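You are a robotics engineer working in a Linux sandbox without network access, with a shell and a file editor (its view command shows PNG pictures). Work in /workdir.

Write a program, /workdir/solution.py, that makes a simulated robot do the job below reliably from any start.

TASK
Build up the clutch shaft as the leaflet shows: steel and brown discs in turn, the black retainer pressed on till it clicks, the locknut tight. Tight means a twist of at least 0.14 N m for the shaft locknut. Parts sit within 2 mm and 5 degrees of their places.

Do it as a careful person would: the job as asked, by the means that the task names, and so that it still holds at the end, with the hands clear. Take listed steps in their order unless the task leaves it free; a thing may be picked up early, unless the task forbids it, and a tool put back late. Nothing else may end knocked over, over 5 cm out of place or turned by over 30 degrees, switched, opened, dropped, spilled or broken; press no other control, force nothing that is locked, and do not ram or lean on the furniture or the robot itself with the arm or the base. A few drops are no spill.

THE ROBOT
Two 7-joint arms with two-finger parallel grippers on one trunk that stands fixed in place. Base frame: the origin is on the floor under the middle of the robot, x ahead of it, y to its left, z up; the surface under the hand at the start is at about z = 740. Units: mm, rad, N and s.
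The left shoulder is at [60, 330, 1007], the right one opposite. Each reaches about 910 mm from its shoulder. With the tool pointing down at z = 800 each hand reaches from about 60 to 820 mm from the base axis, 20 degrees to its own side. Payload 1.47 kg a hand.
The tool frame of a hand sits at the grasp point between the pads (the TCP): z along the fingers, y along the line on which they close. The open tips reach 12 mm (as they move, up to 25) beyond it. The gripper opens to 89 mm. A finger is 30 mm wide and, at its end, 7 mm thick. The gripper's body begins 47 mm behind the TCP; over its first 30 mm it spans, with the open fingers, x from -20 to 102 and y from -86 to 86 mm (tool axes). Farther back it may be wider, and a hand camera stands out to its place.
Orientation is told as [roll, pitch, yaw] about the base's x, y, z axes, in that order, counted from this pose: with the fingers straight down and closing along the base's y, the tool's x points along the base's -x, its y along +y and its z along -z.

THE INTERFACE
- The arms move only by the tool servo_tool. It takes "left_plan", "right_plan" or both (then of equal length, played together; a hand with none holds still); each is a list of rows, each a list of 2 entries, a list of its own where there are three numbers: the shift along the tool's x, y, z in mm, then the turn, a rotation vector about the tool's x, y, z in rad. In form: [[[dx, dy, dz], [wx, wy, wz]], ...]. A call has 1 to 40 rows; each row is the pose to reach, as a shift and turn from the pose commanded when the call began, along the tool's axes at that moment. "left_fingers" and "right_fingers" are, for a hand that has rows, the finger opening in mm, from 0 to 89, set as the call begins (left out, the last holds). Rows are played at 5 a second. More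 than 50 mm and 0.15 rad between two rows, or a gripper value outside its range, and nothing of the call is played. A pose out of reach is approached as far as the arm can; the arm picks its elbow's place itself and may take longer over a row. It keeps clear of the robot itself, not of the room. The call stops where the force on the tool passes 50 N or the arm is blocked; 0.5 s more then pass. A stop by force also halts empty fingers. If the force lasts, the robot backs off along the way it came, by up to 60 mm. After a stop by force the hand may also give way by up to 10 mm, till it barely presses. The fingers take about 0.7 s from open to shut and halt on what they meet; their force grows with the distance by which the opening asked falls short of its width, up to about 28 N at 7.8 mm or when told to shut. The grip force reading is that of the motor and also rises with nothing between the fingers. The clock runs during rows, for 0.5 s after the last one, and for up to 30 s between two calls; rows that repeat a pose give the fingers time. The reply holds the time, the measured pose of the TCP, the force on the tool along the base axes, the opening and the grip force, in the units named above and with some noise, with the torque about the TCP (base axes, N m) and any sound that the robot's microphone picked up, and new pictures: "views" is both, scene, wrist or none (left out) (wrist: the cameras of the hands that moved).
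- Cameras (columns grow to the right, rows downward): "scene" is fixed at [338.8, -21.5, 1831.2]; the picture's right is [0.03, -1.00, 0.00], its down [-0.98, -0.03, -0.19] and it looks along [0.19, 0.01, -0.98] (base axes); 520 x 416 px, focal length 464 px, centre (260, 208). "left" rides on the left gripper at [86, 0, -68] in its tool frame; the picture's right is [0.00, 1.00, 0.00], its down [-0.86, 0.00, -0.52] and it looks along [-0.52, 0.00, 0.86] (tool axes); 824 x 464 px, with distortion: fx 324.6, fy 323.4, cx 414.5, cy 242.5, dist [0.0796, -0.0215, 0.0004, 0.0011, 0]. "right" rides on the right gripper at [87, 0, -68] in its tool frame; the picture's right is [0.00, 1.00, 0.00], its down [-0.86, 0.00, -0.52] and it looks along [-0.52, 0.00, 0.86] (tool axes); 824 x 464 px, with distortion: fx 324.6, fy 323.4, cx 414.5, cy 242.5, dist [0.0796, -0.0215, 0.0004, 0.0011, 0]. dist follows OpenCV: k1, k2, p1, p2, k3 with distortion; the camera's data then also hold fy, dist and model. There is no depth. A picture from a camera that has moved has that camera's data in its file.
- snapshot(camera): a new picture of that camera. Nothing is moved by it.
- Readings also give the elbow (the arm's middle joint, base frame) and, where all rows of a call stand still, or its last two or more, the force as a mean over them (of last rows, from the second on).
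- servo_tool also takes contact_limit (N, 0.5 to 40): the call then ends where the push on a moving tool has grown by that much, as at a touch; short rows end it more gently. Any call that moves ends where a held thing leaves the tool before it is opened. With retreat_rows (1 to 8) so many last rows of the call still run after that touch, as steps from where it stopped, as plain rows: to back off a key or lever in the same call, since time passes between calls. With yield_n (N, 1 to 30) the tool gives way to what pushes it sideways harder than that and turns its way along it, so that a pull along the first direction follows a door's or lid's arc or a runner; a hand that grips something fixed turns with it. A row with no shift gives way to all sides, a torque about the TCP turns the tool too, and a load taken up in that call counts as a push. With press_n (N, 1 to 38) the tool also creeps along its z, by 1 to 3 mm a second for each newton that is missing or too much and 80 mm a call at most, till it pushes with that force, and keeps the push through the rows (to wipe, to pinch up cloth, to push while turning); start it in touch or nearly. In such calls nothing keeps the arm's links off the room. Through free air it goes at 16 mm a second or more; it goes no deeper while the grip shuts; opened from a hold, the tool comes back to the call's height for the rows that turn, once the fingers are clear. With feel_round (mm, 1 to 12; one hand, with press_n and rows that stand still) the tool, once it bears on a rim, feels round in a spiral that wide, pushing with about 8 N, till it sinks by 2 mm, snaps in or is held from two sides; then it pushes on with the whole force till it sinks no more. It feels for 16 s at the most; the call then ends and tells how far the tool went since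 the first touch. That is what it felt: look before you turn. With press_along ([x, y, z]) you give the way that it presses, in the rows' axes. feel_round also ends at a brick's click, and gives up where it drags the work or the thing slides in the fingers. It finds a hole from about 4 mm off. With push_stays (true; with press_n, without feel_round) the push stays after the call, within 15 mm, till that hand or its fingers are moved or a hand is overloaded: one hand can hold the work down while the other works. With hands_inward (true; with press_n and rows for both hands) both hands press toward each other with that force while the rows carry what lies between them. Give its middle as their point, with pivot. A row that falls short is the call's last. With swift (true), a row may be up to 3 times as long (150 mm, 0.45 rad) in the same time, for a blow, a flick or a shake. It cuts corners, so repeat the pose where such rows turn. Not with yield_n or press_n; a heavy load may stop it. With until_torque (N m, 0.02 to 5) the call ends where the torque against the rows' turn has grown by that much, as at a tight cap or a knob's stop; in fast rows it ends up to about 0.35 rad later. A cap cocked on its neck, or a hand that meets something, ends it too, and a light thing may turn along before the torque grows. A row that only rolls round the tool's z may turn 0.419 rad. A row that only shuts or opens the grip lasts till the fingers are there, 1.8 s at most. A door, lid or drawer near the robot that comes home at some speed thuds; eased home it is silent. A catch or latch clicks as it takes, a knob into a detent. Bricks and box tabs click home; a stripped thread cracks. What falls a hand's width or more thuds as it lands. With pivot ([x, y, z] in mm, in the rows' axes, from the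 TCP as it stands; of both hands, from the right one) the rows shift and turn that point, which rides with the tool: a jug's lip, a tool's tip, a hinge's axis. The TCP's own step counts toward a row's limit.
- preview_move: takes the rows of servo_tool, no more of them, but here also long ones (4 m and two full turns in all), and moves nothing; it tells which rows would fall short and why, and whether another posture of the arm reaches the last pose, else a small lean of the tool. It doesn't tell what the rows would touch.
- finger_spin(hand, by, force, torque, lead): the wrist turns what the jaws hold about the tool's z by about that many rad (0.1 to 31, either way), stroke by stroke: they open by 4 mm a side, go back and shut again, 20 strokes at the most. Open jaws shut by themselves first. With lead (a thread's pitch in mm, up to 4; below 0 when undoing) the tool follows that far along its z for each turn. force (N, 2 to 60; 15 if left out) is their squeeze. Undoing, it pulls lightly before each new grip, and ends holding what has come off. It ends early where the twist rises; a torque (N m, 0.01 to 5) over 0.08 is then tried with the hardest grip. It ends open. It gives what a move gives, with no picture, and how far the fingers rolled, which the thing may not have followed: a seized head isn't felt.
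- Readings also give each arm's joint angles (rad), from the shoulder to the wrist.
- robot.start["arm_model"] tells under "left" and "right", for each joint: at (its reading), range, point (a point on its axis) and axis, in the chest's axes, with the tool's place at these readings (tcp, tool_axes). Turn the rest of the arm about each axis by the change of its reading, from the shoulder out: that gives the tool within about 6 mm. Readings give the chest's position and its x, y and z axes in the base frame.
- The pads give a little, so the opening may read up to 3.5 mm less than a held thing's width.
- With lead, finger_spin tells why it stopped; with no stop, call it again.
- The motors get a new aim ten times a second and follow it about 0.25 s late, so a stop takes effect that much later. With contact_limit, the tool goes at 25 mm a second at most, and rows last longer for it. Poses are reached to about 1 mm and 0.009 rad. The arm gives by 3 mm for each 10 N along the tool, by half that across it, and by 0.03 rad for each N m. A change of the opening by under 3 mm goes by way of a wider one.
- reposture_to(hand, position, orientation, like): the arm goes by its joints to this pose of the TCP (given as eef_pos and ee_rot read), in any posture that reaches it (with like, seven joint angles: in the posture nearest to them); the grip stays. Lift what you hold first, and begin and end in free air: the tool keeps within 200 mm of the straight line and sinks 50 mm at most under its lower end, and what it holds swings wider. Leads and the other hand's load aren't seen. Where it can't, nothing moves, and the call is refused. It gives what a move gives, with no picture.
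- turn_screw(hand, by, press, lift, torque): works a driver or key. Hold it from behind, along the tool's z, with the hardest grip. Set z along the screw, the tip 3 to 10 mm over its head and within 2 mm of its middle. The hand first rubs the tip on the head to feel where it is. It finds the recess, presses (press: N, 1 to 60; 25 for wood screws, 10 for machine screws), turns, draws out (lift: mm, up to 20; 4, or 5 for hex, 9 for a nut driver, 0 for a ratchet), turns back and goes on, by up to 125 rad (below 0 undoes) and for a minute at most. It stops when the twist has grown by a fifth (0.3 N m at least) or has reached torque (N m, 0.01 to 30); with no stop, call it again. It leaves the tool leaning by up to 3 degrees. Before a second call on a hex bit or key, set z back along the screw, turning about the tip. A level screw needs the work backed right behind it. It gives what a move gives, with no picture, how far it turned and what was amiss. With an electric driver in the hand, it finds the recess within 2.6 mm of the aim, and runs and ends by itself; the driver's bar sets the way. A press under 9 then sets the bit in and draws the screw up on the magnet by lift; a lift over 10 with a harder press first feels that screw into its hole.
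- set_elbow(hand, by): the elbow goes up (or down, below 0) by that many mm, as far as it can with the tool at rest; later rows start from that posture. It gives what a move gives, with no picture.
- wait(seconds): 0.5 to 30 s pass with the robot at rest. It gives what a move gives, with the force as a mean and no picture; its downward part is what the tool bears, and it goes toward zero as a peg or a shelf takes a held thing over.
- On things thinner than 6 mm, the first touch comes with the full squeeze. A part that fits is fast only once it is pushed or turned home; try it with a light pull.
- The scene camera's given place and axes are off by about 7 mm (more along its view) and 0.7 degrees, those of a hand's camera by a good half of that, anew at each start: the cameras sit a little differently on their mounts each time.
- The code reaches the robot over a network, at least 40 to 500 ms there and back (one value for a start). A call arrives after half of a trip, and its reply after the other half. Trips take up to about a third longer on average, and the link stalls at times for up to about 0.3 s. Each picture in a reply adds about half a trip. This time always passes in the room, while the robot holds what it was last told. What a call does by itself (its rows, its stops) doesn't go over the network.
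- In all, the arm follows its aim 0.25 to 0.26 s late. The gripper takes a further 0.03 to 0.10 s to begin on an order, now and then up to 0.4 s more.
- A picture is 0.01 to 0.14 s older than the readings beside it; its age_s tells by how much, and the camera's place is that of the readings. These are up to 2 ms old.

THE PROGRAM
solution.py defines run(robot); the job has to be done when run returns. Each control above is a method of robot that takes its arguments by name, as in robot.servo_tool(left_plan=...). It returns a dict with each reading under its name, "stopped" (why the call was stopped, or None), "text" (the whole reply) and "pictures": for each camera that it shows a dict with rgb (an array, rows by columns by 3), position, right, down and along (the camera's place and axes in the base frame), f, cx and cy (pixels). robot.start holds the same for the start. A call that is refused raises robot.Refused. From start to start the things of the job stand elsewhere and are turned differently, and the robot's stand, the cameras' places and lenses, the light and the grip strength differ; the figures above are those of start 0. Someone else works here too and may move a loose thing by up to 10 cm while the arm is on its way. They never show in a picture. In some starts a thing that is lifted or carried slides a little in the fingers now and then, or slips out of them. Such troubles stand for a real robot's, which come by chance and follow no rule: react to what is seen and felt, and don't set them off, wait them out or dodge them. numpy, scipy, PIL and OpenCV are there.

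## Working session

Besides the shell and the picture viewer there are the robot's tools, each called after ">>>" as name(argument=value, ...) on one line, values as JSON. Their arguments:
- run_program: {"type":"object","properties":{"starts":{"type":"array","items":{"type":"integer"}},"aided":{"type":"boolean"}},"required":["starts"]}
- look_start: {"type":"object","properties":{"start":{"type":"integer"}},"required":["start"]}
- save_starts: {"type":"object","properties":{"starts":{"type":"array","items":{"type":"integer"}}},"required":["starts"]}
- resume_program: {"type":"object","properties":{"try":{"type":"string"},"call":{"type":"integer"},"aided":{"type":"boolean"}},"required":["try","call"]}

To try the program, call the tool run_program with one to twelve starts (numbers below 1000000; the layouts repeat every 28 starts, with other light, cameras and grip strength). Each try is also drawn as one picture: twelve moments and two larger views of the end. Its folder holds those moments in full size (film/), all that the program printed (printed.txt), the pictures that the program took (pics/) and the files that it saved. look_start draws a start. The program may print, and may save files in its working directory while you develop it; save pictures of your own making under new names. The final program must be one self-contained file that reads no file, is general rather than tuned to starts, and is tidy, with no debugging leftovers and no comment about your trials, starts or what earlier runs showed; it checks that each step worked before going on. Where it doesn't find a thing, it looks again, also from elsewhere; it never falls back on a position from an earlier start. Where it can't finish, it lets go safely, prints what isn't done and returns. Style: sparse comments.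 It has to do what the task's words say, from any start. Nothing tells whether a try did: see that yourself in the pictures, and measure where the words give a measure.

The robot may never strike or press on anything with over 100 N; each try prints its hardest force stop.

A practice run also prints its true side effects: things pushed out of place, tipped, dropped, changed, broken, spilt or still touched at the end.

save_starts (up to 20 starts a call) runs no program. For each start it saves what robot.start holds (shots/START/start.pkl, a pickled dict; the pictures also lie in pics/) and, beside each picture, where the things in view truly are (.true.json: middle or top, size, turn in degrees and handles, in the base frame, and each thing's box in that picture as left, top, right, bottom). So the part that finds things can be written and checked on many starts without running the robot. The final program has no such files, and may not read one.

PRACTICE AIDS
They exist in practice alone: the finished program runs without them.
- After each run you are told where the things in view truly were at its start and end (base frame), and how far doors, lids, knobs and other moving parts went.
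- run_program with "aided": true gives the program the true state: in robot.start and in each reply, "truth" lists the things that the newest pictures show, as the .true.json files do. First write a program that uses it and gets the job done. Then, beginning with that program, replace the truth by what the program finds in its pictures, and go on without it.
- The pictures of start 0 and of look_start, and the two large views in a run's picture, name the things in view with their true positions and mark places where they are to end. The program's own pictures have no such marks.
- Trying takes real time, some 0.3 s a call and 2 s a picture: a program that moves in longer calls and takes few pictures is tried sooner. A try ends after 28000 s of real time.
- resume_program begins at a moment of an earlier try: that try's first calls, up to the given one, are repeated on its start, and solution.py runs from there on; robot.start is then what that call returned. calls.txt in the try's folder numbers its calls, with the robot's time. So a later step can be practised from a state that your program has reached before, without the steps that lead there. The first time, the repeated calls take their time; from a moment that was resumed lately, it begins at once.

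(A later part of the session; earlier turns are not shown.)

```bash
cd /workdir/dev; cat p4_fit.py p5_search.py
```

```text
# ---------------------------------------------------------------- fitting shapes to pictures

CAMERA_SWAY = 0.35


def outline(shape, edges, poses, view, blockers=()):
    """The edges of a shape in several poses as a view sees them: points, pixels, normals and visible lengths."""
    R, p = poses[:, :3, :3], poses[:, None, :3, 3]
    eye = (view.eye - p) @ R
    points, tangents = (np.broadcast_to(edges[:, k:k + 3], (len(poses), len(edges), 3)) for k in (0, 3))
    face, side, length = edges[:, 6:].T
    ray = eye - points
    wall_shows = (ray[..., 0] * edges[:, 4] - ray[..., 1] * edges[:, 3]) * side > 0
    weight = np.maximum(np.clip(4 * face * unit(ray)[..., 2] - 0.4, 0, 1), wall_shows * (side > 0))
    weight = np.maximum(weight, wall_shows * np.clip(4 * abs(unit(ray)[..., 2]) - 0.4, 0, 1)) * length
    away, towards = np.hypot(eye[..., 0], eye[..., 1]), np.arctan2(eye[..., 1], eye[..., 0])
    for _, radius, low, high in shape.rings:
        count = int((high - low) / 3)
        if count > 1 and radius < 40:
            z = np.tile(low + (np.arange(count) + 0.5) * (high - low) / count, 2)
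            angle = towards + np.arccos(radius / np.maximum(away, radius)) * np.repeat([-1, 1], count)
            flank = np.stack([radius * np.cos(angle), radius * np.sin(angle), z + 0 * angle], -1)
            points, tangents = np.concatenate([points, flank], 1), np.concatenate([tangents, 0 * flank + UP], 1)
            weight = np.concatenate([weight, (away > radius) * np.full(2 * count, (high - low) / count)], 1)
    weight = weight * ~hidden(points, eye, shape.rings)
    points, tangents = points @ R.swapaxes(1, 2) + p, tangents @ R.swapaxes(1, 2)
    for rings, T in blockers:
        weight = weight * ~hidden(apply(inverse(T), points), apply(inverse(T), view.eye), rings)
    pixels = view.project(points)
    step = (view.project(points + 0.2 * tangents) - pixels) / 0.2
    weight = weight * np.linalg.norm(step, axis=-1) * view.sample(view.clear, pixels)
    return points, pixels, unit(step)[..., ::-1] * [1, -1], weight


def support(shape, edges, poses, views, blur=0, shifts=np.zeros((1, 3)), blockers=()):
    """Edge length (px) that the pictures confirm, and the length that should show, for each pose and shift."""
    found, expected = np.zeros((len(poses), len(shifts))), np.zeros((len(poses), 1))
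    centre = poses[:, :3, 3].mean(0)
    for view in views:
        _, pixels, normal, weight = outline(shape, edges, poses, view, blockers)
        owner, k = np.nonzero(weight)
        if not len(k):
            continue
        moves = (view.project(centre + shifts) - view.project(centre)).astype(np.float32)
        field = view.sample(view.edge_field(blur * view.scale(centre)), pixels[owner, k, None].astype(np.float32) + moves)
        nx, ny = normal[owner, k].T
        doubled = (np.c_[nx * nx - ny * ny, 2 * nx * ny] * weight[owner, k, None]).astype(np.float32)
        agreement = field[..., 0] * doubled[:, :1] + field[..., 1] * doubled[:, 1:]
        owners, firsts = np.unique(owner, return_index=True)
        found[owners] += np.add.reduceat(agreement, firsts)
        expected[:, 0] += weight.sum(1)
    return found, expected


def nearest_edges(view, pixels, normal, span, blur=0):
    """How far along its normal each pixel is from an edge, and how sure that edge is."""
    offsets = np.linspace(-1.6 * span, 1.6 * span, 25)
    field = view.sample(view.gradient(max(blur, span / 3.5)), pixels[:, None] + offsets[:, None] * normal[:, None])
    strength = np.linalg.norm(np.einsum("nkcd,nd->nkc", field.reshape(*field.shape[:2], 2, 2), normal), axis=2)
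    aligned = (strength / (np.linalg.norm(field, axis=2) + 1e-6)) ** 4
    peak = (strength[:, 1:-1] >= strength[:, :-2]) & (strength[:, 1:-1] > strength[:, 2:])
    merit = peak * (np.sqrt(strength) * aligned * np.exp(-0.5 * (offsets / span) ** 2))[:, 1:-1]
    n, k = np.arange(len(merit)), merit.argmax(1) + 1
    a, b, c = strength[n, k - 1], strength[n, k], strength[n, k + 1]
    gap = offsets[k] + (offsets[1] - offsets[0]) * np.clip((a - c) / (2 * (a - 2 * b + c) - 1e-9), -0.5, 0.5)
    return gap, (merit.max(1) > 0) * aligned[n, k] * b / (b + 0.02)


def snap(shape, edges, T, views, reaches, blockers=(), prior=None):
    """Moves a pose till its edges lie on those in the pictures. prior: a pose, axes, and the spread along them."""
    size = 6 + 2 * len(views)
    sway = np.zeros((len(views), 2))
    for reach in reaches:
        rows = []
        for n, view in enumerate(views):
            points, pixels, normal, weight = (v[0] for v in outline(shape, edges, T[None], view, blockers))
            points, pixels, normal, weight = (v[weight > 0] for v in (points, pixels, normal, weight))
            if len(weight) < 4:
                continue
            scale = view.scale(T[:3, 3])
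            span = max(1.2, reach * scale)
            gap, sure = nearest_edges(view, pixels + sway[n] * scale, normal, span,
                                      shape.grain * scale * (edges is shape.rough and shape.grain > 1))
            slope = np.stack([((view.project(points + 0.1 * e) - pixels) * normal).sum(1) / 0.1 for e in np.eye(3)], 1)
            row = np.zeros((len(gap), size))
            row[:, :6], row[:, 6 + 2 * n:8 + 2 * n] = np.c_[slope, np.cross(points - T[:3, 3], slope)], normal * scale
            rows.append(np.c_[row, gap, np.full(len(gap), 0.45 * span), sure * weight / 8])
        if not rows:
            break
        rows = np.concatenate(rows)
        J, (gap, slack, weight) = rows[:, :size], rows[:, size:].T
        firm = CAMERA_SWAY ** -2 if len(views) > 1 else 1e4
        stiffness = np.diag([0.01] * 3 + [3.0] * 3 + [firm] * (size - 6))
        pull = np.r_[np.zeros(6), -firm * sway.ravel()]
        if shape.radius < 40 and (not shape.order or edges is shape.rough):
            stiffness[3:6, 3:6] += 1e6 * np.outer(T[:3, 2], T[:3, 2])
        if prior is not None:
            guess, axes, spread = prior
            axes = np.kron(np.eye(2), axes)
            firmness = axes @ np.diag(np.array(spread, float) ** -2) @ axes.T
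            stiffness[:6, :6] += firmness
            pull[:6] = firmness @ np.r_[guess[:3, 3] - T[:3, 3], turn_vector(guess[:3, :3] @ T[:3, :3].T)]
        step = np.zeros(size)
        for _ in range(4):
            w = weight / (1 + ((gap - J @ step) / slack) ** 2) / slack ** 2
            step = np.linalg.solve(J.T @ (J * w[:, None]) + stiffness, J.T @ (w * gap) + pull)
        T = frame(T[:3, 3] + step[:3], turn(step[3:6]) @ T[:3, :3])
        sway += step[6:].reshape(-1, 2)
    return T


def best_turn(shape, T, views, blockers=()):
    angles = np.linspace(0, 2 * PI / shape.order, max(8, 120 // shape.order), endpoint=False)
    poses = np.array([T @ frame(R=about_z(angle)) for angle in angles])
    shifts = np.array(list(product((0, -1.2, 1.2), repeat=3))) if shape.grain > 1 else np.zeros((1, 3))
    found, _ = support(shape, shape.edges, poses, views, 0.35, shifts, blockers)
    k, n = np.unravel_index(found.argmax(), found.shape)
    return shifted(poses[k], shifts[n])


class Sighting:
    """A shape at a pose, with how well the pictures bear that out."""

    def __init__(self, shape, T, views, blockers=()):
        self.shape, self.pose, self.place = shape, T, T[:3, 3]
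        self.tilt = angle_between(T[:3, 2], UP)
        found, expected = np.zeros(3), np.zeros(3)
        sways = np.array(list(product((0, -0.5, 0.5), repeat=2)))
        for view in views:
            _, pixels, normal, weight = (v[0] for v in outline(shape, shape.edges, T[None], view, blockers))
            angle = 2 * np.arctan2(normal[:, 1], normal[:, 0])
            field = view.sample(view.edge_field(0), pixels + view.scale(self.place) * sways[:, None])
            agreement = weight * (field[..., 0] * np.cos(angle) + field[..., 1] * np.sin(angle))
            main = np.angle(weight @ np.exp(1j * angle))
            sector = np.round((angle - main) * 3 / (2 * PI)).astype(int) % 3
            found += np.bincount(sector, agreement[agreement.sum(1).argmax()], 3)
            expected += np.bincount(sector, weight, 3)
        self.length = expected.sum()
        self.match = (found.sum() / (self.length + 30) + (found / (expected + 10)).min()) / 2


def polish(shape, T, views, blockers=(), prior=None):
    T = snap(shape, shape.rough, T, views, (2.5, 1.8, 1.2), blockers, prior)
    if shape.reversible and T[2, 2] < 0:
        T = T @ frame(R=turn([PI, 0, 0]))
    if shape.order:
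        T = best_turn(shape, T, views, blockers)
    return Sighting(shape, snap(shape, shape.edges, T, views, (1.2, 0.8, 0.5, 0.4), blockers, prior), views, blockers)


# ---------------------------------------------------------------- finding things

# Colours as the logarithms of red and of blue over green, against the grey of the table.
TINTS = {"grey": (0.02, -0.05), "black": (0.0, 0.0), "wood": (0.19, -0.28), "green": (-0.38, -0.35),
         "brown": (0.37, -0.46), "brass": (0.2, -0.54), "blue": (-0.42, 0.48)}


def table_colour(views):
    colours = np.concatenate([view.colours[::6, ::6][view.clear[::6, ::6] > 0] for view in views])
    grey = np.array([0.0, 0.0, -0.03])
    for within in (0.16, 0.1):
        grey = np.median(colours[np.linalg.norm(colours[:, 1:] - grey[1:], axis=1) < within], axis=0)
    return grey


def colour_fits(shape, T, views, blockers=()):
    samples = []
    for view in views:
        points = apply(T, shape.face)
        pixels = view.project(points)
        eye = apply(inverse(T), view.eye)
        seen = ~hidden(shape.face, eye, shape.rings) & (view.sample(view.clear, pixels) > 0) & (abs(unit(eye)[2]) > 0.2)
        for rings, place in blockers:
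            seen &= ~hidden(apply(inverse(place), points), apply(inverse(place), view.eye), rings)
        samples.append(view.sample(view.colours, pixels)[seen] - view.grey)
    samples = np.concatenate(samples)
    if len(samples) < 4:
        return False
    names = np.array(list(TINTS))
    nearest = names[np.linalg.norm(samples[:, None, 1:] - list(TINTS.values()), axis=2).argmin(1)]
    light = np.median(samples[:, 0])
    if shape.tint == "black":
        return np.isin(nearest, ("grey", "black")).mean() > 0.5 and light < -0.3
    if shape.tint == "grey":
        return np.isin(nearest, ("grey", "black")).mean() > 0.5 and light > (-0.5 if shape is STEEL else -0.9)
    return (nearest == shape.tint).mean() > 0.3


def grid(xs, ys, z=0.0):
    return np.stack([*np.meshgrid(xs, ys, indexing="ij"), np.full((len(xs), len(ys)), z)], -1)


def roundness(views, points, inner, outer):
    """For a grid of points: how well the edges between two distances from each run all the way round it."""
    pitch = points[1, 0, 0] - points[0, 0, 0]
    steps = np.arange(-int(outer / pitch), int(outer / pitch) + 1) * pitch
    x, y = np.meshgrid(steps, steps, indexing="ij")
    radius, angle = np.hypot(x, y), np.arctan2(y, x)
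    band = ((radius >= inner) & (radius <= outer)) / np.maximum(radius, 1)
    band /= band.sum()
    total, weights = 0, 0.05
    for view in views:
        pixels = view.project(points)
        field = view.sample(view.edge_field(0.8), pixels)
        normal = np.sqrt(field[..., 0] + 1j * field[..., 1])
        slope = [normal.real * step[..., 0] + normal.imag * step[..., 1] for step in np.gradient(pixels, axis=(0, 1))]
        level = (abs(normal) ** 2 * np.exp(2j * np.arctan2(slope[1], slope[0]))).astype(np.complex64)
        seen = cv2.filter2D(view.sample(view.clear, pixels).astype(np.float32), -1, band)
        weight = seen ** 4 * (300 / np.linalg.norm(points - view.eye, axis=2)) ** 3
        total, weights = total + level * weight, weights + weight
    level = (total / weights).astype(np.complex64)
    sectors = []
    for k in range(6):
        kernel = 6 * band * (abs(wrap(angle - k * PI / 3)) < PI / 6)
        sectors.append(cv2.filter2D(level.real.copy(), -1, kernel * np.cos(2 * angle))
                       + cv2.filter2D(level.imag.copy(), -1, kernel * np.sin(2 * angle)))
    return cv2.GaussianBlur(np.sort(sectors, axis=0)[:4].mean(0), (0, 0), 1)


def round_spots(views, points, inner, outer, count):
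    score = np.max([roundness(views, points + lift * UP, inner, outer) for lift in (-8, 6)], axis=0)
    window = np.ones((2 * int(0.6 * outer / (points[1, 0, 0] - points[0, 0, 0])) + 1,) * 2)
    peaks = (score >= cv2.dilate(score, window)) & (score > 0)
    return points[peaks][np.argsort(-score[peaks])][:count]


def views_of(place, radius, views, count=4):
    """The views that show a place best."""
    ring = place + np.c_[circle(radius, 12), np.zeros(12)]
    worth = [view.sample(view.clear, view.project(ring)).mean() ** 2 * (view.eye[2] - place[2]) ** 0.5
             / np.linalg.norm(view.eye - place) ** 1.5 for view in views]
    return [views[k] for k in np.argsort(worth)[::-1][:count] if worth[k] > 0.35 * max(worth)]


def attitudes(most):
    """Ways to lie, about 15 degrees apart, tilted by at most so many degrees."""
    turns = []
    for tilt in np.radians(np.arange(0, most + 1, 15)):
        count = max(1, int(round(22 * np.sin(tilt))))
        turns += [about_z(2 * PI * k / count) @ turn([tilt, 0, 0]) for k in range(count)]
    return turns


def merit(sighting):
    return (sighting.match / sighting.shape.crispness - 0.15) * np.sqrt(sighting.length)


def best_of(shape, poses, views, shifts, tries, blockers=(), prior=None):
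    """Tries all poses with all shifts roughly, and the most promising ones closely."""
    poses = np.array(poses)
    found, expected = support(shape, shape.rough, poses, views, shape.grain, shifts, blockers)
    scores = (found - 0.2 * expected) / np.sqrt(expected + 30)
    starts = []
    for k in np.argsort(-scores.max(1)):
        T = shifted(poses[k], shifts[scores[k].argmax()])
        if all(distance(T, other) > 5 or angle_between(T[:3, 2], other[:3, 2]) > 0.4 for other in starts):
            starts.append(T)
        if len(starts) == tries:
            break
    sightings = [polish(shape, T, views, blockers, prior) for T in starts if colour_fits(shape, T, views, blockers)]
    return max((s for s in sightings if colour_fits(shape, s.pose, views, blockers)), key=merit, default=None)


def search_at(shape, place, views, levels, within=12, most=180, tries=3, blockers=()):
    """The best fit of a shape that rests near a place on one of the levels."""
    turns = attitudes(min(most, 90 if shape.reversible else 180))
    poses = [frame([*place[:2], level + shape.depth(R)], R) for R in turns for level in levels]
    steps = np.arange(-within, within + 0.1, 2.0)
    shifts = grid(steps, steps).reshape(-1, 3)
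    return best_of(shape, poses, views, shifts[np.linalg.norm(shifts, axis=1) <= within + 1], tries, blockers)


def find_basket(views):
    area = grid(np.arange(330, 860, 4.0), np.arange(-480, 480, 4.0), BOARD_Z + 25)
    steps = np.arange(-18, 19, 3.0)
    shifts, sightings = grid(steps, steps).reshape(-1, 3), []
    for spot in round_spots(views, area, 25, 60, 14):
        near = views_of(spot, 70, views, 5)
        poses = np.array([frame([*spot[:2], BOARD_Z + BASKET.height / 2], about_z(angle))
                          for angle in np.radians(np.arange(-45, 45, 5))])
        found, _ = support(BASKET, BASKET.rough, poses, near, 1.4, shifts)
        k, n = np.unravel_index(found.argmax(), found.shape)
        T = snap(BASKET, BASKET.edges, shifted(poses[k], shifts[n]), near, (3, 2, 1.2, 0.8, 0.5))
        sightings.append(Sighting(BASKET, T, near))
    return max(sightings, key=lambda s: s.match, default=None)


def find_board(basket, views):
    """The basket sits in cleats towards the near edge of the board."""
    T = frame([*apply(basket, [70, 0, 0])[:2], BOARD_Z], about_z(heading(basket)))
    return snap(BOARD, BOARD.edges, T, views, (4, 2, 1), prior=(T, np.eye(3), [2, 2, 0.01, 1e-4, 1e-4, 0.02]))


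def overlap(a, b):
    return np.linalg.norm(a.place - b.place) < 0.75 * max(a.shape.radius, b.shape.radius) + 3


def find_parts(wanted, views, area, known):
    """Looks all over an area for the wanted shapes; what is known already is left out."""
    found, wanted = [], list(wanted)
    spots = {large: round_spots(views, area, *((15, 32) if large else (5, 18)), 40) for large in (False, True)}
    for most, enough in ((0, 0.52), (60, 0.48), (180, 0.22)):
        sightings = []
        for shape in dict.fromkeys(wanted):
            for spot in spots[shape.radius > 20]:
                if any(np.linalg.norm((spot - s.place)[:2]) < 0.8 * s.shape.radius + 4 for s in known + found):
                    continue
                near = views_of(spot, shape.radius, views)
                if near and tint_near(shape, spot, near[0]):
                    levels = (TABLE_Z, BOARD_Z) + (PEG_Z,) * (most == 0)
                    sightings.append(search_at(shape, spot, near, levels, most=most, tries=1 + most // 60))
        sightings = [s for s in sightings if s and s.match > enough * s.shape.crispness and rests(s)]
        for sighting in sorted(sightings, key=merit, reverse=True):
            if sighting.shape in wanted and not any(overlap(sighting, other) for other in known + found):
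                wanted.remove(sighting.shape)
                found.append(sighting)
    return found


def settled(sighting, views, blockers=()):
    """The fit again, now knowing that the part lies on the table, the board or a peg."""
    shape, T = sighting.shape, sighting.pose
    for _ in range(2):
        flat = np.sin(angle_between(T[:3, 2], UP)) < 0.12
        R = turn(swing(T[:3, 2], UP * np.sign(T[2, 2]))) @ T[:3, :3] if flat else T[:3, :3]
        lowest = T[2, 3] - shape.depth(R)
        level = min((TABLE_Z, BOARD_Z) + (PEG_Z,) * (shape in PEGGED), key=lambda z: abs(z - lowest))
        if abs(level - lowest) > 4:
            return sighting
        guess = shifted(frame(T[:3, 3], R), (level - lowest) * UP)
        spread = [5, 5, 0.05, 0.004, 0.004, 0.3] if flat else [5, 5, 0.5, 0.2, 0.2, 0.3]
        T = snap(shape, shape.edges, T, views, (1.2, 0.8, 0.5, 0.4), blockers, (guess, np.eye(3), spread))
    better = Sighting(shape, T, views, blockers)
    return better if better.match > 0.85 * sighting.match else sighting


def rests(sighting):
    return TABLE_Z - 4 < sighting.place[2] - sighting.shape.depth(sighting.pose[:3, :3]) < PEG_Z + 6


def tint_near(shape, place, view):
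    steps = np.linspace(-1, 1, 25) * (shape.radius + 6)
    colours = view.sample(view.colours, view.project(place + grid(steps, steps))) - view.grey
    if shape.tint == "black":
        return (colours[..., 0] < -0.3).mean() > 0.05
    return (np.linalg.norm(colours[..., 1:] - TINTS[shape.tint], axis=-1) < 0.15).mean() > 0.01
```

```bash
cd /workdir/dev; cat p6_plan.py; cat dbg.py
```

```text
# ---------------------------------------------------------------- obstacles

def hand_points(opening):
    """Points on the fingers and on the body of a gripper, in its tool frame."""
    half, tip = opening / 2, tip_reach(opening)
    section = [(0, 0), (4, 0), (7.6, 0), (0, 10), (7.6, 10), (14, 11), (0, 22), (14, 26), (20, 38), (30, 52)]
    fingers = [(x, side * (half + y), tip - back) for x in (-15, -7.5, 0, 7.5, 15) for side in (-1, 1)
               for y, back in section]
    wide = max(56, half + 42)
    body = [(x, y, z) for z in (-47, -77) for x in (-20, -7, 7, 20) for y in np.linspace(-wide, wide, 11)]
    body += [(x, y, z) for z in (-47, -77, -105) for x in (38, 54, 70, 86, 102) for y in np.linspace(-42, 42, 7)]
    body += [(x, y, -back) for back, radius in ((105, 46), (140, 46), (180, 60), (220, 80), (260, 80))
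             for x, y in circle(radius, 12)]
    return np.array(fingers), np.array(body)


class Terrain:
    """The height of whatever stands on the table."""

    CORNER, PITCH = np.array([100.0, -900.0]), 2.0

    def __init__(self, heights=None):
        self.heights = np.full((560, 900), TABLE_Z, np.float32) if heights is None else heights.copy()

    def add(self, points, top=None):
        """A convex body; top is its height, or gives it for each place."""
        cells = (points[:, :2] - self.CORNER) / self.PITCH
        mask = np.zeros(self.heights.shape, np.uint8)
        cv2.fillConvexPoly(mask, cv2.convexHull(np.round(cells[:, ::-1]).astype(np.int32)), 1)
        cells = np.nonzero(mask)
        top = top(np.stack(cells, 1) * self.PITCH + self.CORNER) if callable(top) else top or points[:, 2].max()
        self.heights[cells] = np.maximum(self.heights[cells], top)

    def add_round(self, place, radius, top):
        self.add(place[:2] + circle(radius, 24), top)

    @cached_property
    def grown(self):
        return [cv2.dilate(self.heights, cv2.getStructuringElement(cv2.MORPH_ELLIPSE, (n, n))) for n in (3, 9)]

    def under(self, points, heights):
        cells = np.round((points[..., :2] - self.CORNER) / self.PITCH).astype(int)
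        return heights[np.clip(cells[..., 0], 0, len(heights) - 1), np.clip(cells[..., 1], 0, heights.shape[1] - 1)]

    def above(self, poses, points, wide=True):
        points = points @ poses[:, :3, :3].swapaxes(1, 2) + poses[:, None, :3, 3]
        return (points[..., 2] - self.under(points, self.grown[wide])).min(1)

    def clearance(self, poses, opening, load=None):
        points = np.concatenate(hand_points(opening) + (() if load is None else (load,)))
        return self.above(np.asarray(poses), points)

    def free_spots(self, near, radius):
        """Level places around a point, with room for the fingers."""
        spots = near + grid(np.arange(-180, 200, 20.0), np.arange(-320, 321, 20.0)).reshape(-1, 3)
        spots[:, 2] = self.under(spots, self.heights)
        inner, outer = (self.under(spots[:, None, :2] + np.concatenate([circle(k * r, 24) for k in (0.3, 0.55, 0.8, 1)]),
                                   self.grown[0]) - spots[:, 2:] for r in (radius + 20, radius + 45))
        return spots[(abs(inner).max(1) < 1) & (outer.max(1) < 1) & np.isin(spots[:, 2], (TABLE_Z, BOARD_Z))]


def find_leaflet(cloud, views, board):
    """The pose of the leaflet, which leans back behind the board."""
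    local = apply(inverse(board), cloud)
    points = cloud[(local[:, 0] > 150) & (abs(local[:, 1]) < 330) & (local[:, 2] > 25)]
    if len(points) < 30:
        return None
    trios = points[np.random.default_rng(0).integers(len(points), size=(300, 3))]
    normals = unit(np.cross(trios[:, 1] - trios[:, 0], trios[:, 2] - trios[:, 0]))
    near = (abs(normals @ points.T - (normals * trios[:, 0]).sum(1)[:, None]) < 3) & normals.any(1)[:, None]
    points = points[near[near.sum(1).argmax()]]
    middle = points.mean(0)
    normal = np.linalg.svd(points - middle, full_matrices=False)[2][2]
    normal *= np.sign(normal[2])
    across = unit(np.cross(UP, normal))
    uphill = np.cross(normal, across)
    middle += across * np.percentile((points - middle) @ across, [1, 99]).mean()
    middle += uphill * ((TABLE_Z - middle[2]) / uphill[2] + LEAFLET_SIZE[1])
    T = frame(middle, np.c_[across, uphill, normal])
    shifts = np.arange(-60, 61, 2.0)[:, None] * across
    poses = np.array([shifted(T, shift) for shift in shifts])
    return poses[support(LEAFLET, LEAFLET.edges, poses, views, 1.5)[0].argmax()]


def clutter_in(cloud, board, parts):
    """Points on other things beside the board."""
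    local = apply(inverse(board), cloud)
    points = cloud[(abs(local[:, 1]) > 385) & (abs(local[:, 1]) < 560) & (local[:, 2] > 0) & (local[:, 2] < 200)]
    for part in parts:
        points = points[np.linalg.norm((points - part.place)[:, :2], axis=1) > part.shape.radius + 25]
    return points[(np.linalg.norm(points[:, None] - points, axis=2) < 20).sum(1) > 4]


def fixed_terrain(board, basket, leaflet, clutter):
    terrain = Terrain()
    terrain.add(apply(board, BOARD.edges[:, :3]), BOARD_Z)
    for side in (-1, 1):
        terrain.add(apply(board, [(x, side * y, 0) for x in (-600, 600) for y in (520, 1100)]), TABLE_Z + 165)
    terrain.add(apply(board, [(x, y, 0) for x in (390, 800) for y in (-900, 900)]), TABLE_Z + 330)
    if leaflet is None:
        terrain.add(apply(board, [(x, y, 0) for x in (160, 400) for y in (-240, 240)]), TABLE_Z + 270)
    else:
        corners = apply(leaflet, [(x, y, 0) for x, y in product(*((-half - 4, half + 4) for half in LEAFLET_SIZE))])
        terrain.add(corners, lambda xy: leaflet[2, 3] + 4 - (xy - leaflet[:2, 3]) @ leaflet[:2, 2] / leaflet[2, 2])
    for point in clutter:
        terrain.add_round(point, 14, point[2] + 8)
    terrain.add(apply(basket, np.c_[SQUARE * 70 / 55, np.zeros(4)]), BOARD_Z + 12)
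    for _, radius, _, high in BASKET.rings[1:]:
        terrain.add_round(basket[:3, 3], radius + 1, BOARD_Z + BASKET.height / 2 + high)
    return terrain


# ---------------------------------------------------------------- ways to hold a part

class Hold:
    """The pads bear on a band of the part's side. tips: where they end, above the part's foot, when it is fitted."""

    def __init__(self, width, low, high, tips=None, ways=24, offset=0.0, lean=0.14, aside=(0,)):
        self.width, self.low, self.high, self.tips = width, low, high, tips
        self.angles = offset + 2 * PI * np.arange(ways) / ways
        self.lean, self.aside = lean, aside


HOLDS = {
    PISTON: [Hold(22.4, 10.7, 21.6, 12.4, lean=0.08), Hold(55.6, 0, 10.7)],
    SPRING: [Hold(29.6, 0, 14, 8, lean=0.08)],
    RETAINER: [Hold(29.8, 0, 8, 2.4, lean=0.08)],
    HUB: [Hold(37.6, 0, 29, 21, ways=6), Hold(40.6, 0, 29, ways=6, offset=PI / 6)],
    STEEL: [Hold(68.4, 0, 3, -1.7, ways=4, lean=0.36, aside=(0, -7, 7))],
    BROWN: [Hold(55.2, 0, 3, -1.7, lean=0.36, aside=(0, -5, 5, -9, 9))],
    BACKING: [Hold(68.4, 0, 8, 2.5, ways=4, lean=0.36, aside=(0, -7, 7))],
    WASHER: [Hold(28, 0, 3, -1.2, lean=0.08)],
    PINION: [Hold(51, 0, 16, 6, lean=0.22)],
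    BEARING: [Hold(31.8, 0, 10, 3, lean=0.14)],
    NUT: [Hold(24.4, 4.2, 14, 6.5, ways=6, offset=PI / 6, lean=0), Hold(28, 0, 4.2)],
}
SET_DOWN_LEANS = (-1.0, 0.25)


def backed(poses, by):
    return poses @ frame([0, 0, -by])


def set_down_lean(shape, in_hand):
    """The lean at which to put a held part down, and how far from upright the part is then."""
    lean = np.arctan2(-in_hand[..., 0, 2], -in_hand[..., 2, 2])
    if shape.reversible:
        lean = wrap(lean - np.mean(SET_DOWN_LEANS), PI) + np.mean(SET_DOWN_LEANS)
    else:
        lean = wrap(lean - np.mean(SET_DOWN_LEANS)) + np.mean(SET_DOWN_LEANS)
    return np.clip(lean, *SET_DOWN_LEANS), abs(lean - np.clip(lean, *SET_DOWN_LEANS))


@cache
def grasps(shape, hold, fitting):
    """Poses of the tool in a part's frame, with their costs: those that can fit it, or all that merely hold it."""
    middle, tip, band = (hold.low + hold.high) / 2, tip_reach(hold.width), hold.high - hold.low
    if fitting:
        leans = [lean for lean in np.arange(-5, 6) * 0.07 if abs(lean) <= hold.lean + 1e-6]
        ways = [(lean, aside, (middle - hold.tips - higher) * np.cos(lean), 0.3 * abs(higher))
                for lean, aside, higher in product(leans, hold.aside, (0, -0.8, 0.8, 1.5, 2.3))]
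    else:
        ways = list(product(np.radians(np.arange(-180, 180, 7.5)), (0, -4, 4, -8, 8, -10.5, 10.5),
                            (-4, -1, 1, 2.5, 4, 5.5, 7, 10, 14), [0]))
    lean, aside, deep, cost = np.array(ways).T
    axis = np.c_[-np.sin(lean), 0 * lean, -np.cos(lean)]
    centre = np.c_[aside, 0 * lean, tip - deep]
    line = centre[:, None] + np.linspace(-0.5, 0.5, 15)[:, None] * band * axis[:, None]
    covered = ((abs(line[..., 0]) < 15 - 2 * abs(axis[:, 2:])) & (tip - line[..., 2] >= 2 * abs(axis[:, :1]))).mean(1) * band
    good = covered >= min(0.45 * band, 4.5)
    R = Rotation.from_rotvec(np.outer(lean, [0, -1, 0])).as_matrix() @ TOOL_DOWN
    poses = np.tile(np.eye(4), (len(R), 1, 1))
    poses[:, :3, :3], poses[:, :3, 3] = R, (middle - shape.height / 2) * UP - np.einsum("nij,nj->ni", R, centre)
    points = hand_points(hold.width)[0] @ R.swapaxes(1, 2) + poses[:, None, :3, 3]
    for _, outer, low, high in shape.rings[shape.rings[:, 1] > hold.width / 2 + 1]:
        good &= ~((np.linalg.norm(points[..., :2], axis=2) < outer + 5)
                  & (points[..., 2] > low - 0.8) & (points[..., 2] < high + 0.8)).any(1)
    if fitting:
        cost = cost + 0.3 * np.maximum(0, hold.tips - shape.height / 2 - points[..., 2].min(1))
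    else:
        cost = cost + 1.5 * np.maximum(0, 1 - covered / min(band, 9)) + 0.1 * np.maximum(0, 5 - deep)
        cost = cost + 3 * set_down_lean(shape, np.linalg.inv(poses))[1]
    return (np.concatenate([frame(R=about_z(angle)) @ poses[good] for angle in hold.angles]),
            np.tile((cost + 0.04 * abs(aside))[good], len(hold.angles)))


Plan = namedtuple("Plan", "cost arm hold grasp opening room fitting")


def plan_grasps(arm, part, hold, terrain, seat_cost=None):
    """Grasps that the arm can reach without touching anything; with seat_cost, only those that can fit the part."""
    fitting = seat_cost is not None
    local, cost = grasps(part.shape, hold, fitting)
    poses = part.pose @ local
    cost = cost + np.maximum(arm.strain(poses), arm.strain(backed(poses, 45)))
    cost += 0.8 * np.arccos(np.clip(-poses[:, 2, 2], -1, 1))
    cost += seat_cost(arm, local) if fitting else 2 * abs(poses[:, 2, 1])
    keep = np.nonzero((cost < 50) & (poses[:, 2, 2] < -0.3))[0]
    plans = []
    for spare in (14, 8):
        opening = min(89, hold.width + spare)
        tips = np.concatenate([hand_points(width)[0] for width in (hold.width, opening)])
        room = terrain.above(poses[keep], tips, wide=False)
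        some, room = keep[room > 0.5], room[room > 0.5]
        body = np.min([terrain.above(backed(poses[some], by), hand_points(opening)[1]) for by in (0, 45)], axis=0)
        way_in = np.min([terrain.above(backed(poses[some], by), tips, wide=False) for by in (10, 25, 45)], axis=0)
        extra = 0.4 * np.maximum(0, 2.2 - room) + 0.05 * np.maximum(0, 20 - body) + 0.1 * (14 - spare)
        plans += [Plan(cost[k] + more, arm, hold, local[k], opening, below, fitting)
                  for k, more, below, fine in zip(some, extra, room, (body > 4) & (way_in > 2)) if fine]
    return plans


def viewpoints(arm, place, terrain, distances):
    """Poses from which the hand camera sees a place, with the directions towards it and the costs."""
    bearing, poses, costs = arm.bearing(place), [], []
    for roll, lean, row, away in product(np.arange(0.8, 5.6, 0.39), (0, 0.3, 0.6, -0.25), (-0.35, -0.1, 0.2), distances):
        R = about_z(bearing) @ turn([0, -lean, 0]) @ about_z(arm.side * roll) @ TOOL_DOWN
        poses.append(frame(place - R @ apply(View.MOUNT, away * unit([0, row, 1])), R))
        costs.append(away / 100 + 0.5 * abs(lean))
    poses = np.array(poses)
    rays = (poses @ View.MOUNT)[:, :3, 3] - place
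    targets = place + np.c_[circle(18, 6), np.full(6, 6)]
    lines = targets[:, None] + rays[:, None, None] * np.linspace(0.08, 0.7, 16)[:, None]
    costs = np.array(costs) + 3 * (terrain.under(lines, terrain.heights) > lines[..., 2]).any(2).mean(1)
    costs += arm.strain(poses) + 100 * (terrain.clearance(poses, 89) < 30)
    return poses[costs < 50], unit(rays[costs < 50]), costs[costs < 50]


import pickle as _pk, time as _tm, traceback as _tb
_LOG=open('log.txt','w')
def log(*a): print(*a,file=_LOG,flush=True)
class _Spy:
    def __init__(s,r):
        s.__dict__.update(r=r,shots=[],last=r.start,tag='',n=0)
    def __getattr__(s,k):
        f=getattr(s.r,k)
        if k in('start','Refused'): return f
        def g(**a):
            s.__dict__['n']+=1
            try: r=f(**a)
            except s.r.Refused as e:
                log('      REFUSED',k,e); raise
            if 'time_s' in r: s.__dict__['last']=r
            L=s.last
            if k=='preview_move':
                if 'short' in r['text']: log(f'      #{s.n} preview',r['text'][:170].replace('\n',' '))
            elif k!='snapshot':
                h=a.get('hand') or ('left' if 'left_plan' in a else 'right')
                extra=' | '.join(l for l in r['text'].split('\n') if not l.startswith(('left','right','chest','time'))).split('; the commanded')[0].replace('the force on the tool changed by as much as was asked','touch')
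                log(f"      #{s.n} {L['time_s']:.0f}s",h[0],k[:5],L[h+'_eef_pos'],L[h+'_ee_rot'],'F',L[h+'_contact_force'],'w',L[h+'_grip_width'],L[h+'_grasp_force'],'q',np.array(L[h+'_joint angles'])[[0,1,2,4,6]],extra)
            for c,p in r.get('pictures',{}).items():
                q=dict(p); q['rgb']=cv2.imencode('.png',p['rgb'])[1]
                s.shots.append(dict(cam=c,pic=q,n=s.n,tag=s.tag,truth=r.get('truth'),read={x:y for x,y in L.items() if x not in('pictures','truth','text')}))
                log(f'      #{s.n} pic {len(s.shots)-1} {c}')
            return r
        return g
    def save(s): _pk.dump(s.shots,open('shots.pkl','wb'))


np.set_printoptions(precision=2,suppress=True,linewidth=200)
_S=[]
def spy(r):
    _S.append(_Spy(r)); return _S[0]
_KEY={'piston':'piston','spring':'return spring','retainer':'retainer','hub':'hub','steel disc':'steel disc','brown disc':'brown','backing disc':'backing','washer':'washer','pinion':'pinion','bearing':'bearing','locknut':'locknut','basket':'basket'}
def compare(shape,T,tag,match):
    out=f"  {tag} {shape.name} {T[:3,3]} tilt {np.degrees(angle_between(T[:3,2],UP)):.0f} yaw {np.degrees(heading(T)):.0f} m {match:.2f}"
    for shot in _S[0].shots[::-1][:18]:
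        c=[t for t in shot['truth'] or [] if _KEY[shape.name] in t['name'] and 'size' in t]
        if c:
            t=min(c,key=lambda t:np.linalg.norm(t['centre']-T[:3,3]))
            if np.linalg.norm(t['centre']-T[:3,3])<40 or len(c)==1 and 'disc' not in shape.name:
                out+=f" | err {T[:3,3]-t['centre']} true tilt {t.get('tilt')}"+(f" dyaw {np.degrees(wrap(heading(T)-np.radians(t['yaw']),2*PI/shape.order)):.1f}" if shape.order else ''); break
    log(out)
_D=[]
def dump(tag,name,pose,basket,hub,arm):
    _D.append(dict(tag=tag,name=name,pose=pose.copy(),basket=basket.copy(),hub=hub,i=len(_S[0].shots)-1,mount=arm.mount_error,offset=arm.camera_offset.copy(),grey=arm.grey))
    _pk.dump(_D,open('dump.pkl','wb'))
_ARM=('mount_error','camera_offset','pictures','grey','aim','samples')
def keep(job):
    log('KEEP',len(job.todo),'call',_S[0].n)
    _pk.dump(dict(todo=len(job.todo),basket=job.basket,hub=job.hub,ground=cv2.imencode('.png',((job.ground.heights-700)*50).astype(np.uint16))[1],arm=job.arm.name,
      loose=[(p.shape.name,p.pose,p.length) for p in job.loose],arms=[{k:getattr(a,k) for k in _ARM} for a in job.arms]),open(f'state{len(job.todo)}.pkl','wb'))
RESUME=None
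def resume(job,robot):
    if not RESUME: return False
    s=_pk.load(open(RESUME,'rb')); job.todo=job.todo[-s['todo']:]; job.basket,job.hub=s['basket'],s['hub']
    job.ground=Terrain(cv2.imdecode(s['ground'],-1).astype(np.float32)/50+700)
    for name,pose,length in s['loose']:
        p=Sighting([x for x in STACK if x.name==name][0],pose,[]); p.length=length; job.loose.append(p)
    for a,d in zip(job.arms,s['arms']):
        a.__dict__.update(d)
        if a.name==s['arm']: job.arm=a
    return True
```

```bash
cd /workdir/dev; sed -n 1,330p p7_job.py
```

```text
# ---------------------------------------------------------------- the job

RIM_Z, HUB_Z, SHAFT_Z = BOARD_Z + 69, BOARD_Z + 71, BOARD_Z + 118
LOWEST_TCP = SHAFT_Z - 46
DISCS = (STEEL, BROWN, BACKING)

# Heights over the board: of a part's foot on its seat, and of its foot once it is past all that could catch it.
Step = namedtuple("Step", "shape seat entered", defaults=[None])
STEPS = [Step(PISTON, 30, 60), Step(SPRING, 41, 50.5), Step(RETAINER, 55, 61.5), Step(HUB, 42, 54),
         Step(STEEL, 41), Step(BROWN, 43.8), Step(STEEL, 46.6), Step(BROWN, 49.4), Step(STEEL, 52.2), Step(BROWN, 55),
         Step(BACKING, 58), Step(WASHER, 71, 80), Step(PINION, 74, 80), Step(BEARING, 90, 94), Step(NUT, 101, 113)]

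# Place (for the left hand), yaw and lean of the tool.
SURVEY = [((400, 300, 1030), 0.3, -0.15), ((450, 110, 1020), 0.15, 0), ((590, 60, 1000), 1.1, 0),
          ((660, 140, 990), 0.05, 0), ((720, 200, 1000), 0.3, 0.45), ((670, 380, 990), 0.5, 0),
          ((560, 230, 1010), 1.9, 0), ((500, 280, 1020), 3.1, 0)]
NUT_TORQUE = 0.25


def home(arm):
    return tool_pose([330, arm.side * 450, 1020], arm.side * 1.0)


def raised(arm, T, z):
    """The pose lifted to a height, and drawn towards the shoulder as far as the reach asks."""
    if T[2, 3] >= z:
        return T
    T, inward = shifted(T, (z - T[2, 3]) * UP), -about_z(arm.bearing(T[:3, 3]))[:, 0]
    return next((P for P in (shifted(T, by * inward) for by in range(0, 150, 5)) if arm.slack(P) > 12), T)


def solid(shape):
    return shape.hull * np.r_[[shape.radius / shape.rings[:, 1].max()] * 2, 1]


class Load:
    """A part in a hand; its pose is in the tool's frame."""

    def __init__(self, plan, shape, pose):
        self.arm, self.width, self.shape, self.pose = plan.arm, plan.hold.width, shape, pose

    @property
    def points(self):
        return apply(self.pose, solid(self.shape))

    @property
    def held(self):
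        return -4.5 < self.arm.opening - self.width < 4

    @property
    def foot(self):
        return (self.arm.measured() @ self.pose)[2, 3] - self.shape.height / 2


class Job:
    def __init__(self, robot):
        self.arms = [Arm(robot, name) for name in SIDE]
        self.arm, self.load, self.basket, self.hub = self.arms[0], None, None, None
        self.ground, self.loose, self.todo = Terrain(), [], list(STEPS)
        self.dice = np.random.default_rng(1)

    # ------------------------------------------------------------ getting about

    def terrain(self, without=None):
        terrain = Terrain(self.ground.heights)
        for part in self.loose:
            if part is not without:
                terrain.add(apply(part.pose, solid(part.shape)))
        return terrain

    def use(self, arm):
        if arm is not self.arm:
            self.park(self.arm)
            self.arm = arm

    def park(self, arm):
        if not self.travel(arm, home(arm)):
            self.straighten(arm)
            if not arm.reposture(home(arm)):
                raise Trouble(f"the {arm.name} hand finds no way back")

    def routes(self, arm, goal):
        yield [goal]
        for z in (850, 900, 940, 1000):
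            yield [raised(arm, arm.aim, z), raised(arm, goal, z), goal]
        for yaw in (1.0, 2.5):
            middle = tool_pose([450, arm.side * 250, 1020], arm.side * yaw)
            yield [raised(arm, backed(arm.aim, 30), 950), middle, raised(arm, backed(goal, 30), 950), goal]

    def straighten(self, arm):
        """Undoes the twist that builds up in the shoulder, high over everything."""
        above = raised(arm, arm.aim, 920)
        high = raised(arm, shifted(above, [min(0, self.basket[0, 3] + 120 - above[0, 3]), 0, 0]), 980)
        arm.move(above, high, step=30)
        if arm.aim[2, 3] > 915 or arm.aim[2, 3] > 830 and not self.over_shaft(arm):
            arm.reposture(high)
        self.check_load()

    def travel(self, arm, goal, opening=None, then=()):
        """Takes the first route that is clear and in reach; tells whether the hand got there."""
        terrain, load = self.terrain(), self.load if self.load and self.load.arm is arm else None
        if arm.twist > 0.9 and np.linalg.norm((goal - arm.aim)[:3] * [100, 100, 100, 1]) > 40:
            self.straighten(arm)
        for stops in self.routes(arm, goal):
            poses = [arm.aim] + arm.path(stops, step=12)
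            room = np.min([terrain.clearance(poses, width, load and load.points)
                           for width in (arm.opening, opening or arm.opening)], axis=0)
            if room.min() > min(20, room[0] - 2, room[-1] - 2) and arm.can_follow(stops + list(then)):
                arrived = arm.move(*stops, step=30 if load else 45, rest=1, fingers=opening)
                self.check_load()
                if arm.reading["stopped"]:
                    raise Mishap(f"the {arm.name} hand was stopped on its way")
                return arrived
        log("   no route", arm.name, goal[:3, 3], arm.split(goal))  #D
        return False

    def check_load(self):
        load = self.load
        if load and not load.held:
            self.load = None
            below = frame([*load.arm.aim[:2, 3], BOARD_Z + load.shape.height / 2])
            self.loose.append(Sighting(load.shape, below, []))
            raise Mishap(f"the {load.shape.name} slipped from the fingers")

    # ------------------------------------------------------------ looking

    def survey(self):
        views, cloud = [], []
        for arm in self.arms:
            arm.reposture(home(arm))
        for arm in self.arms:
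            own = []
            for (x, y, z), yaw, lean in SURVEY:
                arm.move(tool_pose([x, arm.side * y, z], arm.side * yaw, lean), rest=1, fingers=89)
                own.append(arm.look())
            arm.move(home(arm))
            arm.mount_error, points = calibrate(own)
            arm.grey = table_colour(own)
            for view in own:
                view.grey = arm.grey
            views, cloud = views + own, cloud + [points]
            log("calibrated", arm.name, arm.mount_error)  #D
        basket, cloud = find_basket(views), np.concatenate(cloud)
        if basket is None or basket.match < 0.3:
            raise Trouble("the clutch basket was not found")
        self.basket = frame([*basket.place[:2], BOARD_Z + BASKET.height / 2], about_z(heading(basket.pose)))
        board = find_board(self.basket, views)
        self.find([step.shape for step in self.todo], views, self.whole_area())
        self.ground = fixed_terrain(board, self.basket, find_leaflet(cloud, views, board),
                                    clutter_in(cloud, board, self.loose))
        for part in self.loose:
            if part.shape in PEGGED and part.place[2] > PEG_Z - 3:
                self.ground.add_round(part.place, part.shape.rings[0, 1] - 6, PEG_Z + 1)
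        compare(BASKET, self.basket, "survey", basket.match)  #D

    def whole_area(self):
        return grid(np.arange(300, 950, 2.0), self.basket[1, 3] + np.arange(-500, 500, 2.0), BOARD_Z + 3)

    def find(self, shapes, views, area):
        found = find_parts(shapes, views, area, self.loose + [Sighting(BASKET, self.basket, [])])
        for part in found: compare(part.shape, part.pose, "found", part.match)  #D
        self.loose += found
        return found

    def look_at(self, arm, place, terrain, earlier=(), axis=UP, distances=(185, 230, 290), chance=0.0):
        """A picture of a place, taken well apart from the earlier ones; None if there is no way to one."""
        self.use(arm)
        poses, rays, costs = viewpoints(arm, place, terrain, distances)
        costs += 1.5 * (1 - abs(rays @ axis)) + chance * self.dice.random(len(costs))
        costs += 0.15 * (1 - poses[:, :3, 0] @ arm.aim[:3, 0])
        for view in earlier:
            costs += 4 * np.maximum(0, 0.65 - np.arccos(np.clip(rays @ unit(view.eye - place), -1, 1)))
        for k in np.argsort(costs)[:8]:
            if self.travel(arm, poses[k], 89):
                return arm.look()
        return None

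    def nearest_arm(self, place):
        return min(self.arms, key=lambda arm: np.linalg.norm(arm.shoulder - place) - 60 * (arm is self.arm))

    def search_around(self, shape, place):
        """Looks for a part that is not where it was."""
        views = []
        for offset in ((0, 0), (0, 0), (70, 60), (70, -60), (-70, 0)):
            spot = np.r_[place[:2] + offset, BOARD_Z]
            views.append(self.look_at(self.nearest_arm(place), spot, self.terrain(), views, distances=(270, 320), chance=0.5))
            views = [view for view in views if view]
        steps = np.arange(-170, 170, 2.0)
        return views and self.find([shape], views, grid(place[0] + steps, place[1] + steps, BOARD_Z + 3))

    def search_everywhere(self):
        views = []
        for arm in sorted(self.arms, key=lambda arm: arm is not self.arm):
            for x, y in product((420, 610, 800), (70, 230, 390)):
                spot = np.array([x, self.basket[1, 3] + arm.side * y, BOARD_Z])
                views.append(self.look_at(arm, spot, self.terrain(), views[-2:], distances=(270, 320), chance=1.5))
                views = [view for view in views if view]
        self.loose = []
        self.find([step.shape for step in self.todo], views, self.whole_area())

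    def study(self, arm, part, chance):
        """Sees a part from close by. Returns the new sighting, if the part is still there, and the pictures."""
        views, shape = [], part.shape
        self.loose.remove(part)
        for _ in range(2):
            self.loose.append(part)
            try:
                view = self.look_at(arm, part.place, self.terrain(part), views, part.pose[:3, 2], chance=chance)
            finally:
                self.loose.remove(part)
            views += [view] if view else []
        blockers = [(BASKET.rings, self.basket)]
        levels = (TABLE_Z, BOARD_Z) + (PEG_Z,) * (shape in PEGGED)
        seen = views and search_at(shape, part.place, views, levels, within=14, tries=4, blockers=blockers)
        if views and part.length:
            again = polish(shape, part.pose, views, blockers)
            if colour_fits(shape, again.pose, views, blockers) and (not seen or merit(again) > merit(seen)):
                seen = again
        if seen: compare(shape, seen.pose, "close", seen.match)  #D
        if not seen or seen.match < 0.36 * shape.crispness or not rests(seen):
            return None, views
        self.loose.append(settled(seen, views, blockers))
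        return self.loose[-1], views

    # ------------------------------------------------------------ picking up

    def seats(self, step):
        """The poses that a part may have on its seat."""
        first = self.hub if step.shape is BROWN else self.basket
        count = 6 if step.shape is BROWN else 12 if step.seat + step.shape.height > 70 else 4
        place = [*self.basket[:2, 3], BOARD_Z + step.seat + step.shape.height / 2]
        return np.array([frame(place, about_z(heading(first) + 2 * PI * k / count)) for k in range(count)])

    def seat_poses(self, step, grasp):
        """The tool's poses for each grasp at each seat. Deep in the basket, the fingers need its slots."""
        if step.shape not in DISCS:
            spin = np.zeros(grasp.shape) + np.eye(4)
            across = unit(grasp[..., :2, 1])
            spin[..., 0, :2], spin[..., 1, :2] = across[..., ::-1] * [1, -1], across
            grasp = spin @ grasp
        return self.seats(step) @ grasp[..., None, :, :]

    def seat_strain(self, arm, step, grasp):
        poses = self.seat_poses(step, grasp)
        return np.maximum(arm.strain(poses), arm.strain(frame((SHAFT_Z + 12 - BOARD_Z - step.seat) * UP) @ poses))

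    def plans(self, part, step):
        """Ways to pick a part up, the best first. Those that cannot fit it serve to lay it down elsewhere."""
        terrain, holds = self.terrain(part), HOLDS[part.shape]
        plans = [plan for arm in self.arms for plan in plan_grasps(
            arm, part, holds[0], terrain, lambda arm, grasp: self.seat_strain(arm, step, grasp).min(-1))]
        if not any(plan.cost < 3 for plan in plans):
            plans += [plan._replace(cost=plan.cost + 3) for arm, hold in product(self.arms, holds)
                      for plan in plan_grasps(arm, part, hold, terrain)]
        return sorted(plans, key=lambda plan: plan.cost)

    def fetch(self, step, chance):
        """Picks up the part for a step; tells whether it is held so that it can be fitted."""
        shape = step.shape
        if not any(part.shape is shape for part in self.loose):
            self.search_everywhere()
        options = [(part, self.plans(part, step)) for part in self.loose if part.shape is shape]
        if not options:
            raise Mishap(f"the {shape.name} was not found")
        part, plans = min(options, key=lambda option: option[1][0].cost if option[1] else 100)
        seen, views = self.study(plans[0].arm if plans else self.nearest_arm(part.place), part, chance)
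        if not seen:
            self.search_around(shape, part.place)
            raise Mishap(f"the {shape.name} is not where it was")
        plans = sorted(self.plans(seen, step), key=lambda plan: plan.cost + 0.5 * (plan.arm is not self.arm)
                       + chance * self.dice.random())
        tried = []
        for plan in plans:
            pose = seen.pose @ plan.grasp
            if len(tried) < 10 and all(arm is not plan.arm or np.linalg.norm(R - pose[:3, :3]) > 0.15 for arm, R in tried):
                tried.append((plan.arm, pose[:3, :3]))
                self.use(plan.arm)
                log("  plan", plan.arm.name, round(plan.cost, 2), plan.fitting, plan.opening, inverse(plan.grasp)[:3, 2:].T.ravel())  #D
                if self.travel(plan.arm, backed(pose, 45), plan.opening, then=[pose]):
                    self.grasp(seen, plan, views)
                    return plan.fitting
        raise Mishap(f"the {shape.name} is out of reach")

    def grasp(self, part, plan, views):
        arm, shape, blockers = plan.arm, part.shape, [(BASKET.rings, self.basket)]
        view = arm.look()
        pose = settled(Sighting(shape, snap(shape, shape.edges, part.pose, views + [view], (1.2, 0.8, 0.5), blockers),
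                                views + [view], blockers), views + [view], blockers).pose
        match = Sighting(shape, pose, [view], blockers).match
        compare(shape, pose, "before", match)  #D
        if match < 0.22 * shape.crispness:
            raise Mishap(f"the {shape.name} has moved")
        goal = pose @ plan.grasp
        arm.move(backed(goal, 22), step=20)
        # The tips advance as they shut. Beside a thin part that lies flat, they feel for the ground first.
        advance, thin = tip_reach(plan.hold.width) - tip_reach(plan.opening), shape.height < 4 and plan.room < 1.5
        if not arm.move(backed(goal, -(advance + 2.5) * thin), step=3, contact_limit=4):
            if apply(inverse(goal), arm.aim[:3, 3])[2] < -2.5:
                arm.move(backed(goal, 45), step=10)
                raise Mishap(f"the fingers met something on their way to the {shape.name}")
            arm.move(backed(arm.aim, advance + (-0.3 if thin else 0.6)))
        arm.grip(0)
        offset = apply(inverse(arm.measured()), goal[:3, 3]) * [1, 0, 1]
        load = Load(plan, shape, shifted(inverse(plan.grasp), offset))
        if not load.held:
            arm.grip(max(plan.opening, arm.opening + 5))
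            arm.move(backed(goal, 45), step=10)
            raise Mishap(f"the {shape.name} was not gripped as meant")
        self.loose.remove(part)
        self.load = load
        arm.move(shifted(arm.aim, 12 * UP), shifted(backed(arm.aim, 30), 20 * UP), step=8)
        self.check_load()

    def see_load(self):
        """Finds how the part really sits in the fingers. Returns the picture."""
        load, view = self.load, self.load.arm.look()
        shape, axes, guess = load.shape, view.tool[:3, :3], view.tool @ load.pose
        fits = [Sighting(shape, snap(shape, shape.edges, guess, [view], (1.5, 1, 0.6, 0.4), prior=(
            guess, axes, [1.5, 0.8, 0.12, 0.02, 0.03, 0.03])), [view])]
        dump("hand", shape.name, load.pose, self.basket, self.hub, load.arm)  #D
        poses = [frame(guess[:3, 3], turn(pitch * axes[:, 1]) @ guess[:3, :3]) for pitch in np.arange(-0.75, 0.8, 0.15)]
        shifts = grid(np.arange(-9, 9.1, 1.0), np.arange(-9, 9.1, 1.5)).reshape(-1, 3)[:, [0, 2, 1]] @ axes.T
        found, expected = support(shape, shape.rough, np.array(poses), [view], shape.grain, shifts)
        scores = (found - 0.2 * expected) / np.sqrt(expected + 30)
        for k in np.argsort(-scores.max(1))[:3]:
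            start = shifted(poses[k], shifts[scores[k].argmax()])
            fits.append(polish(shape, start, [view], prior=(start, axes, [3, 0.8, 2, 0.02, 0.15, 0.1])))
        best = max(fits, key=lambda fit: merit(fit) * (1.2 if fit is fits[0] else 1))
```

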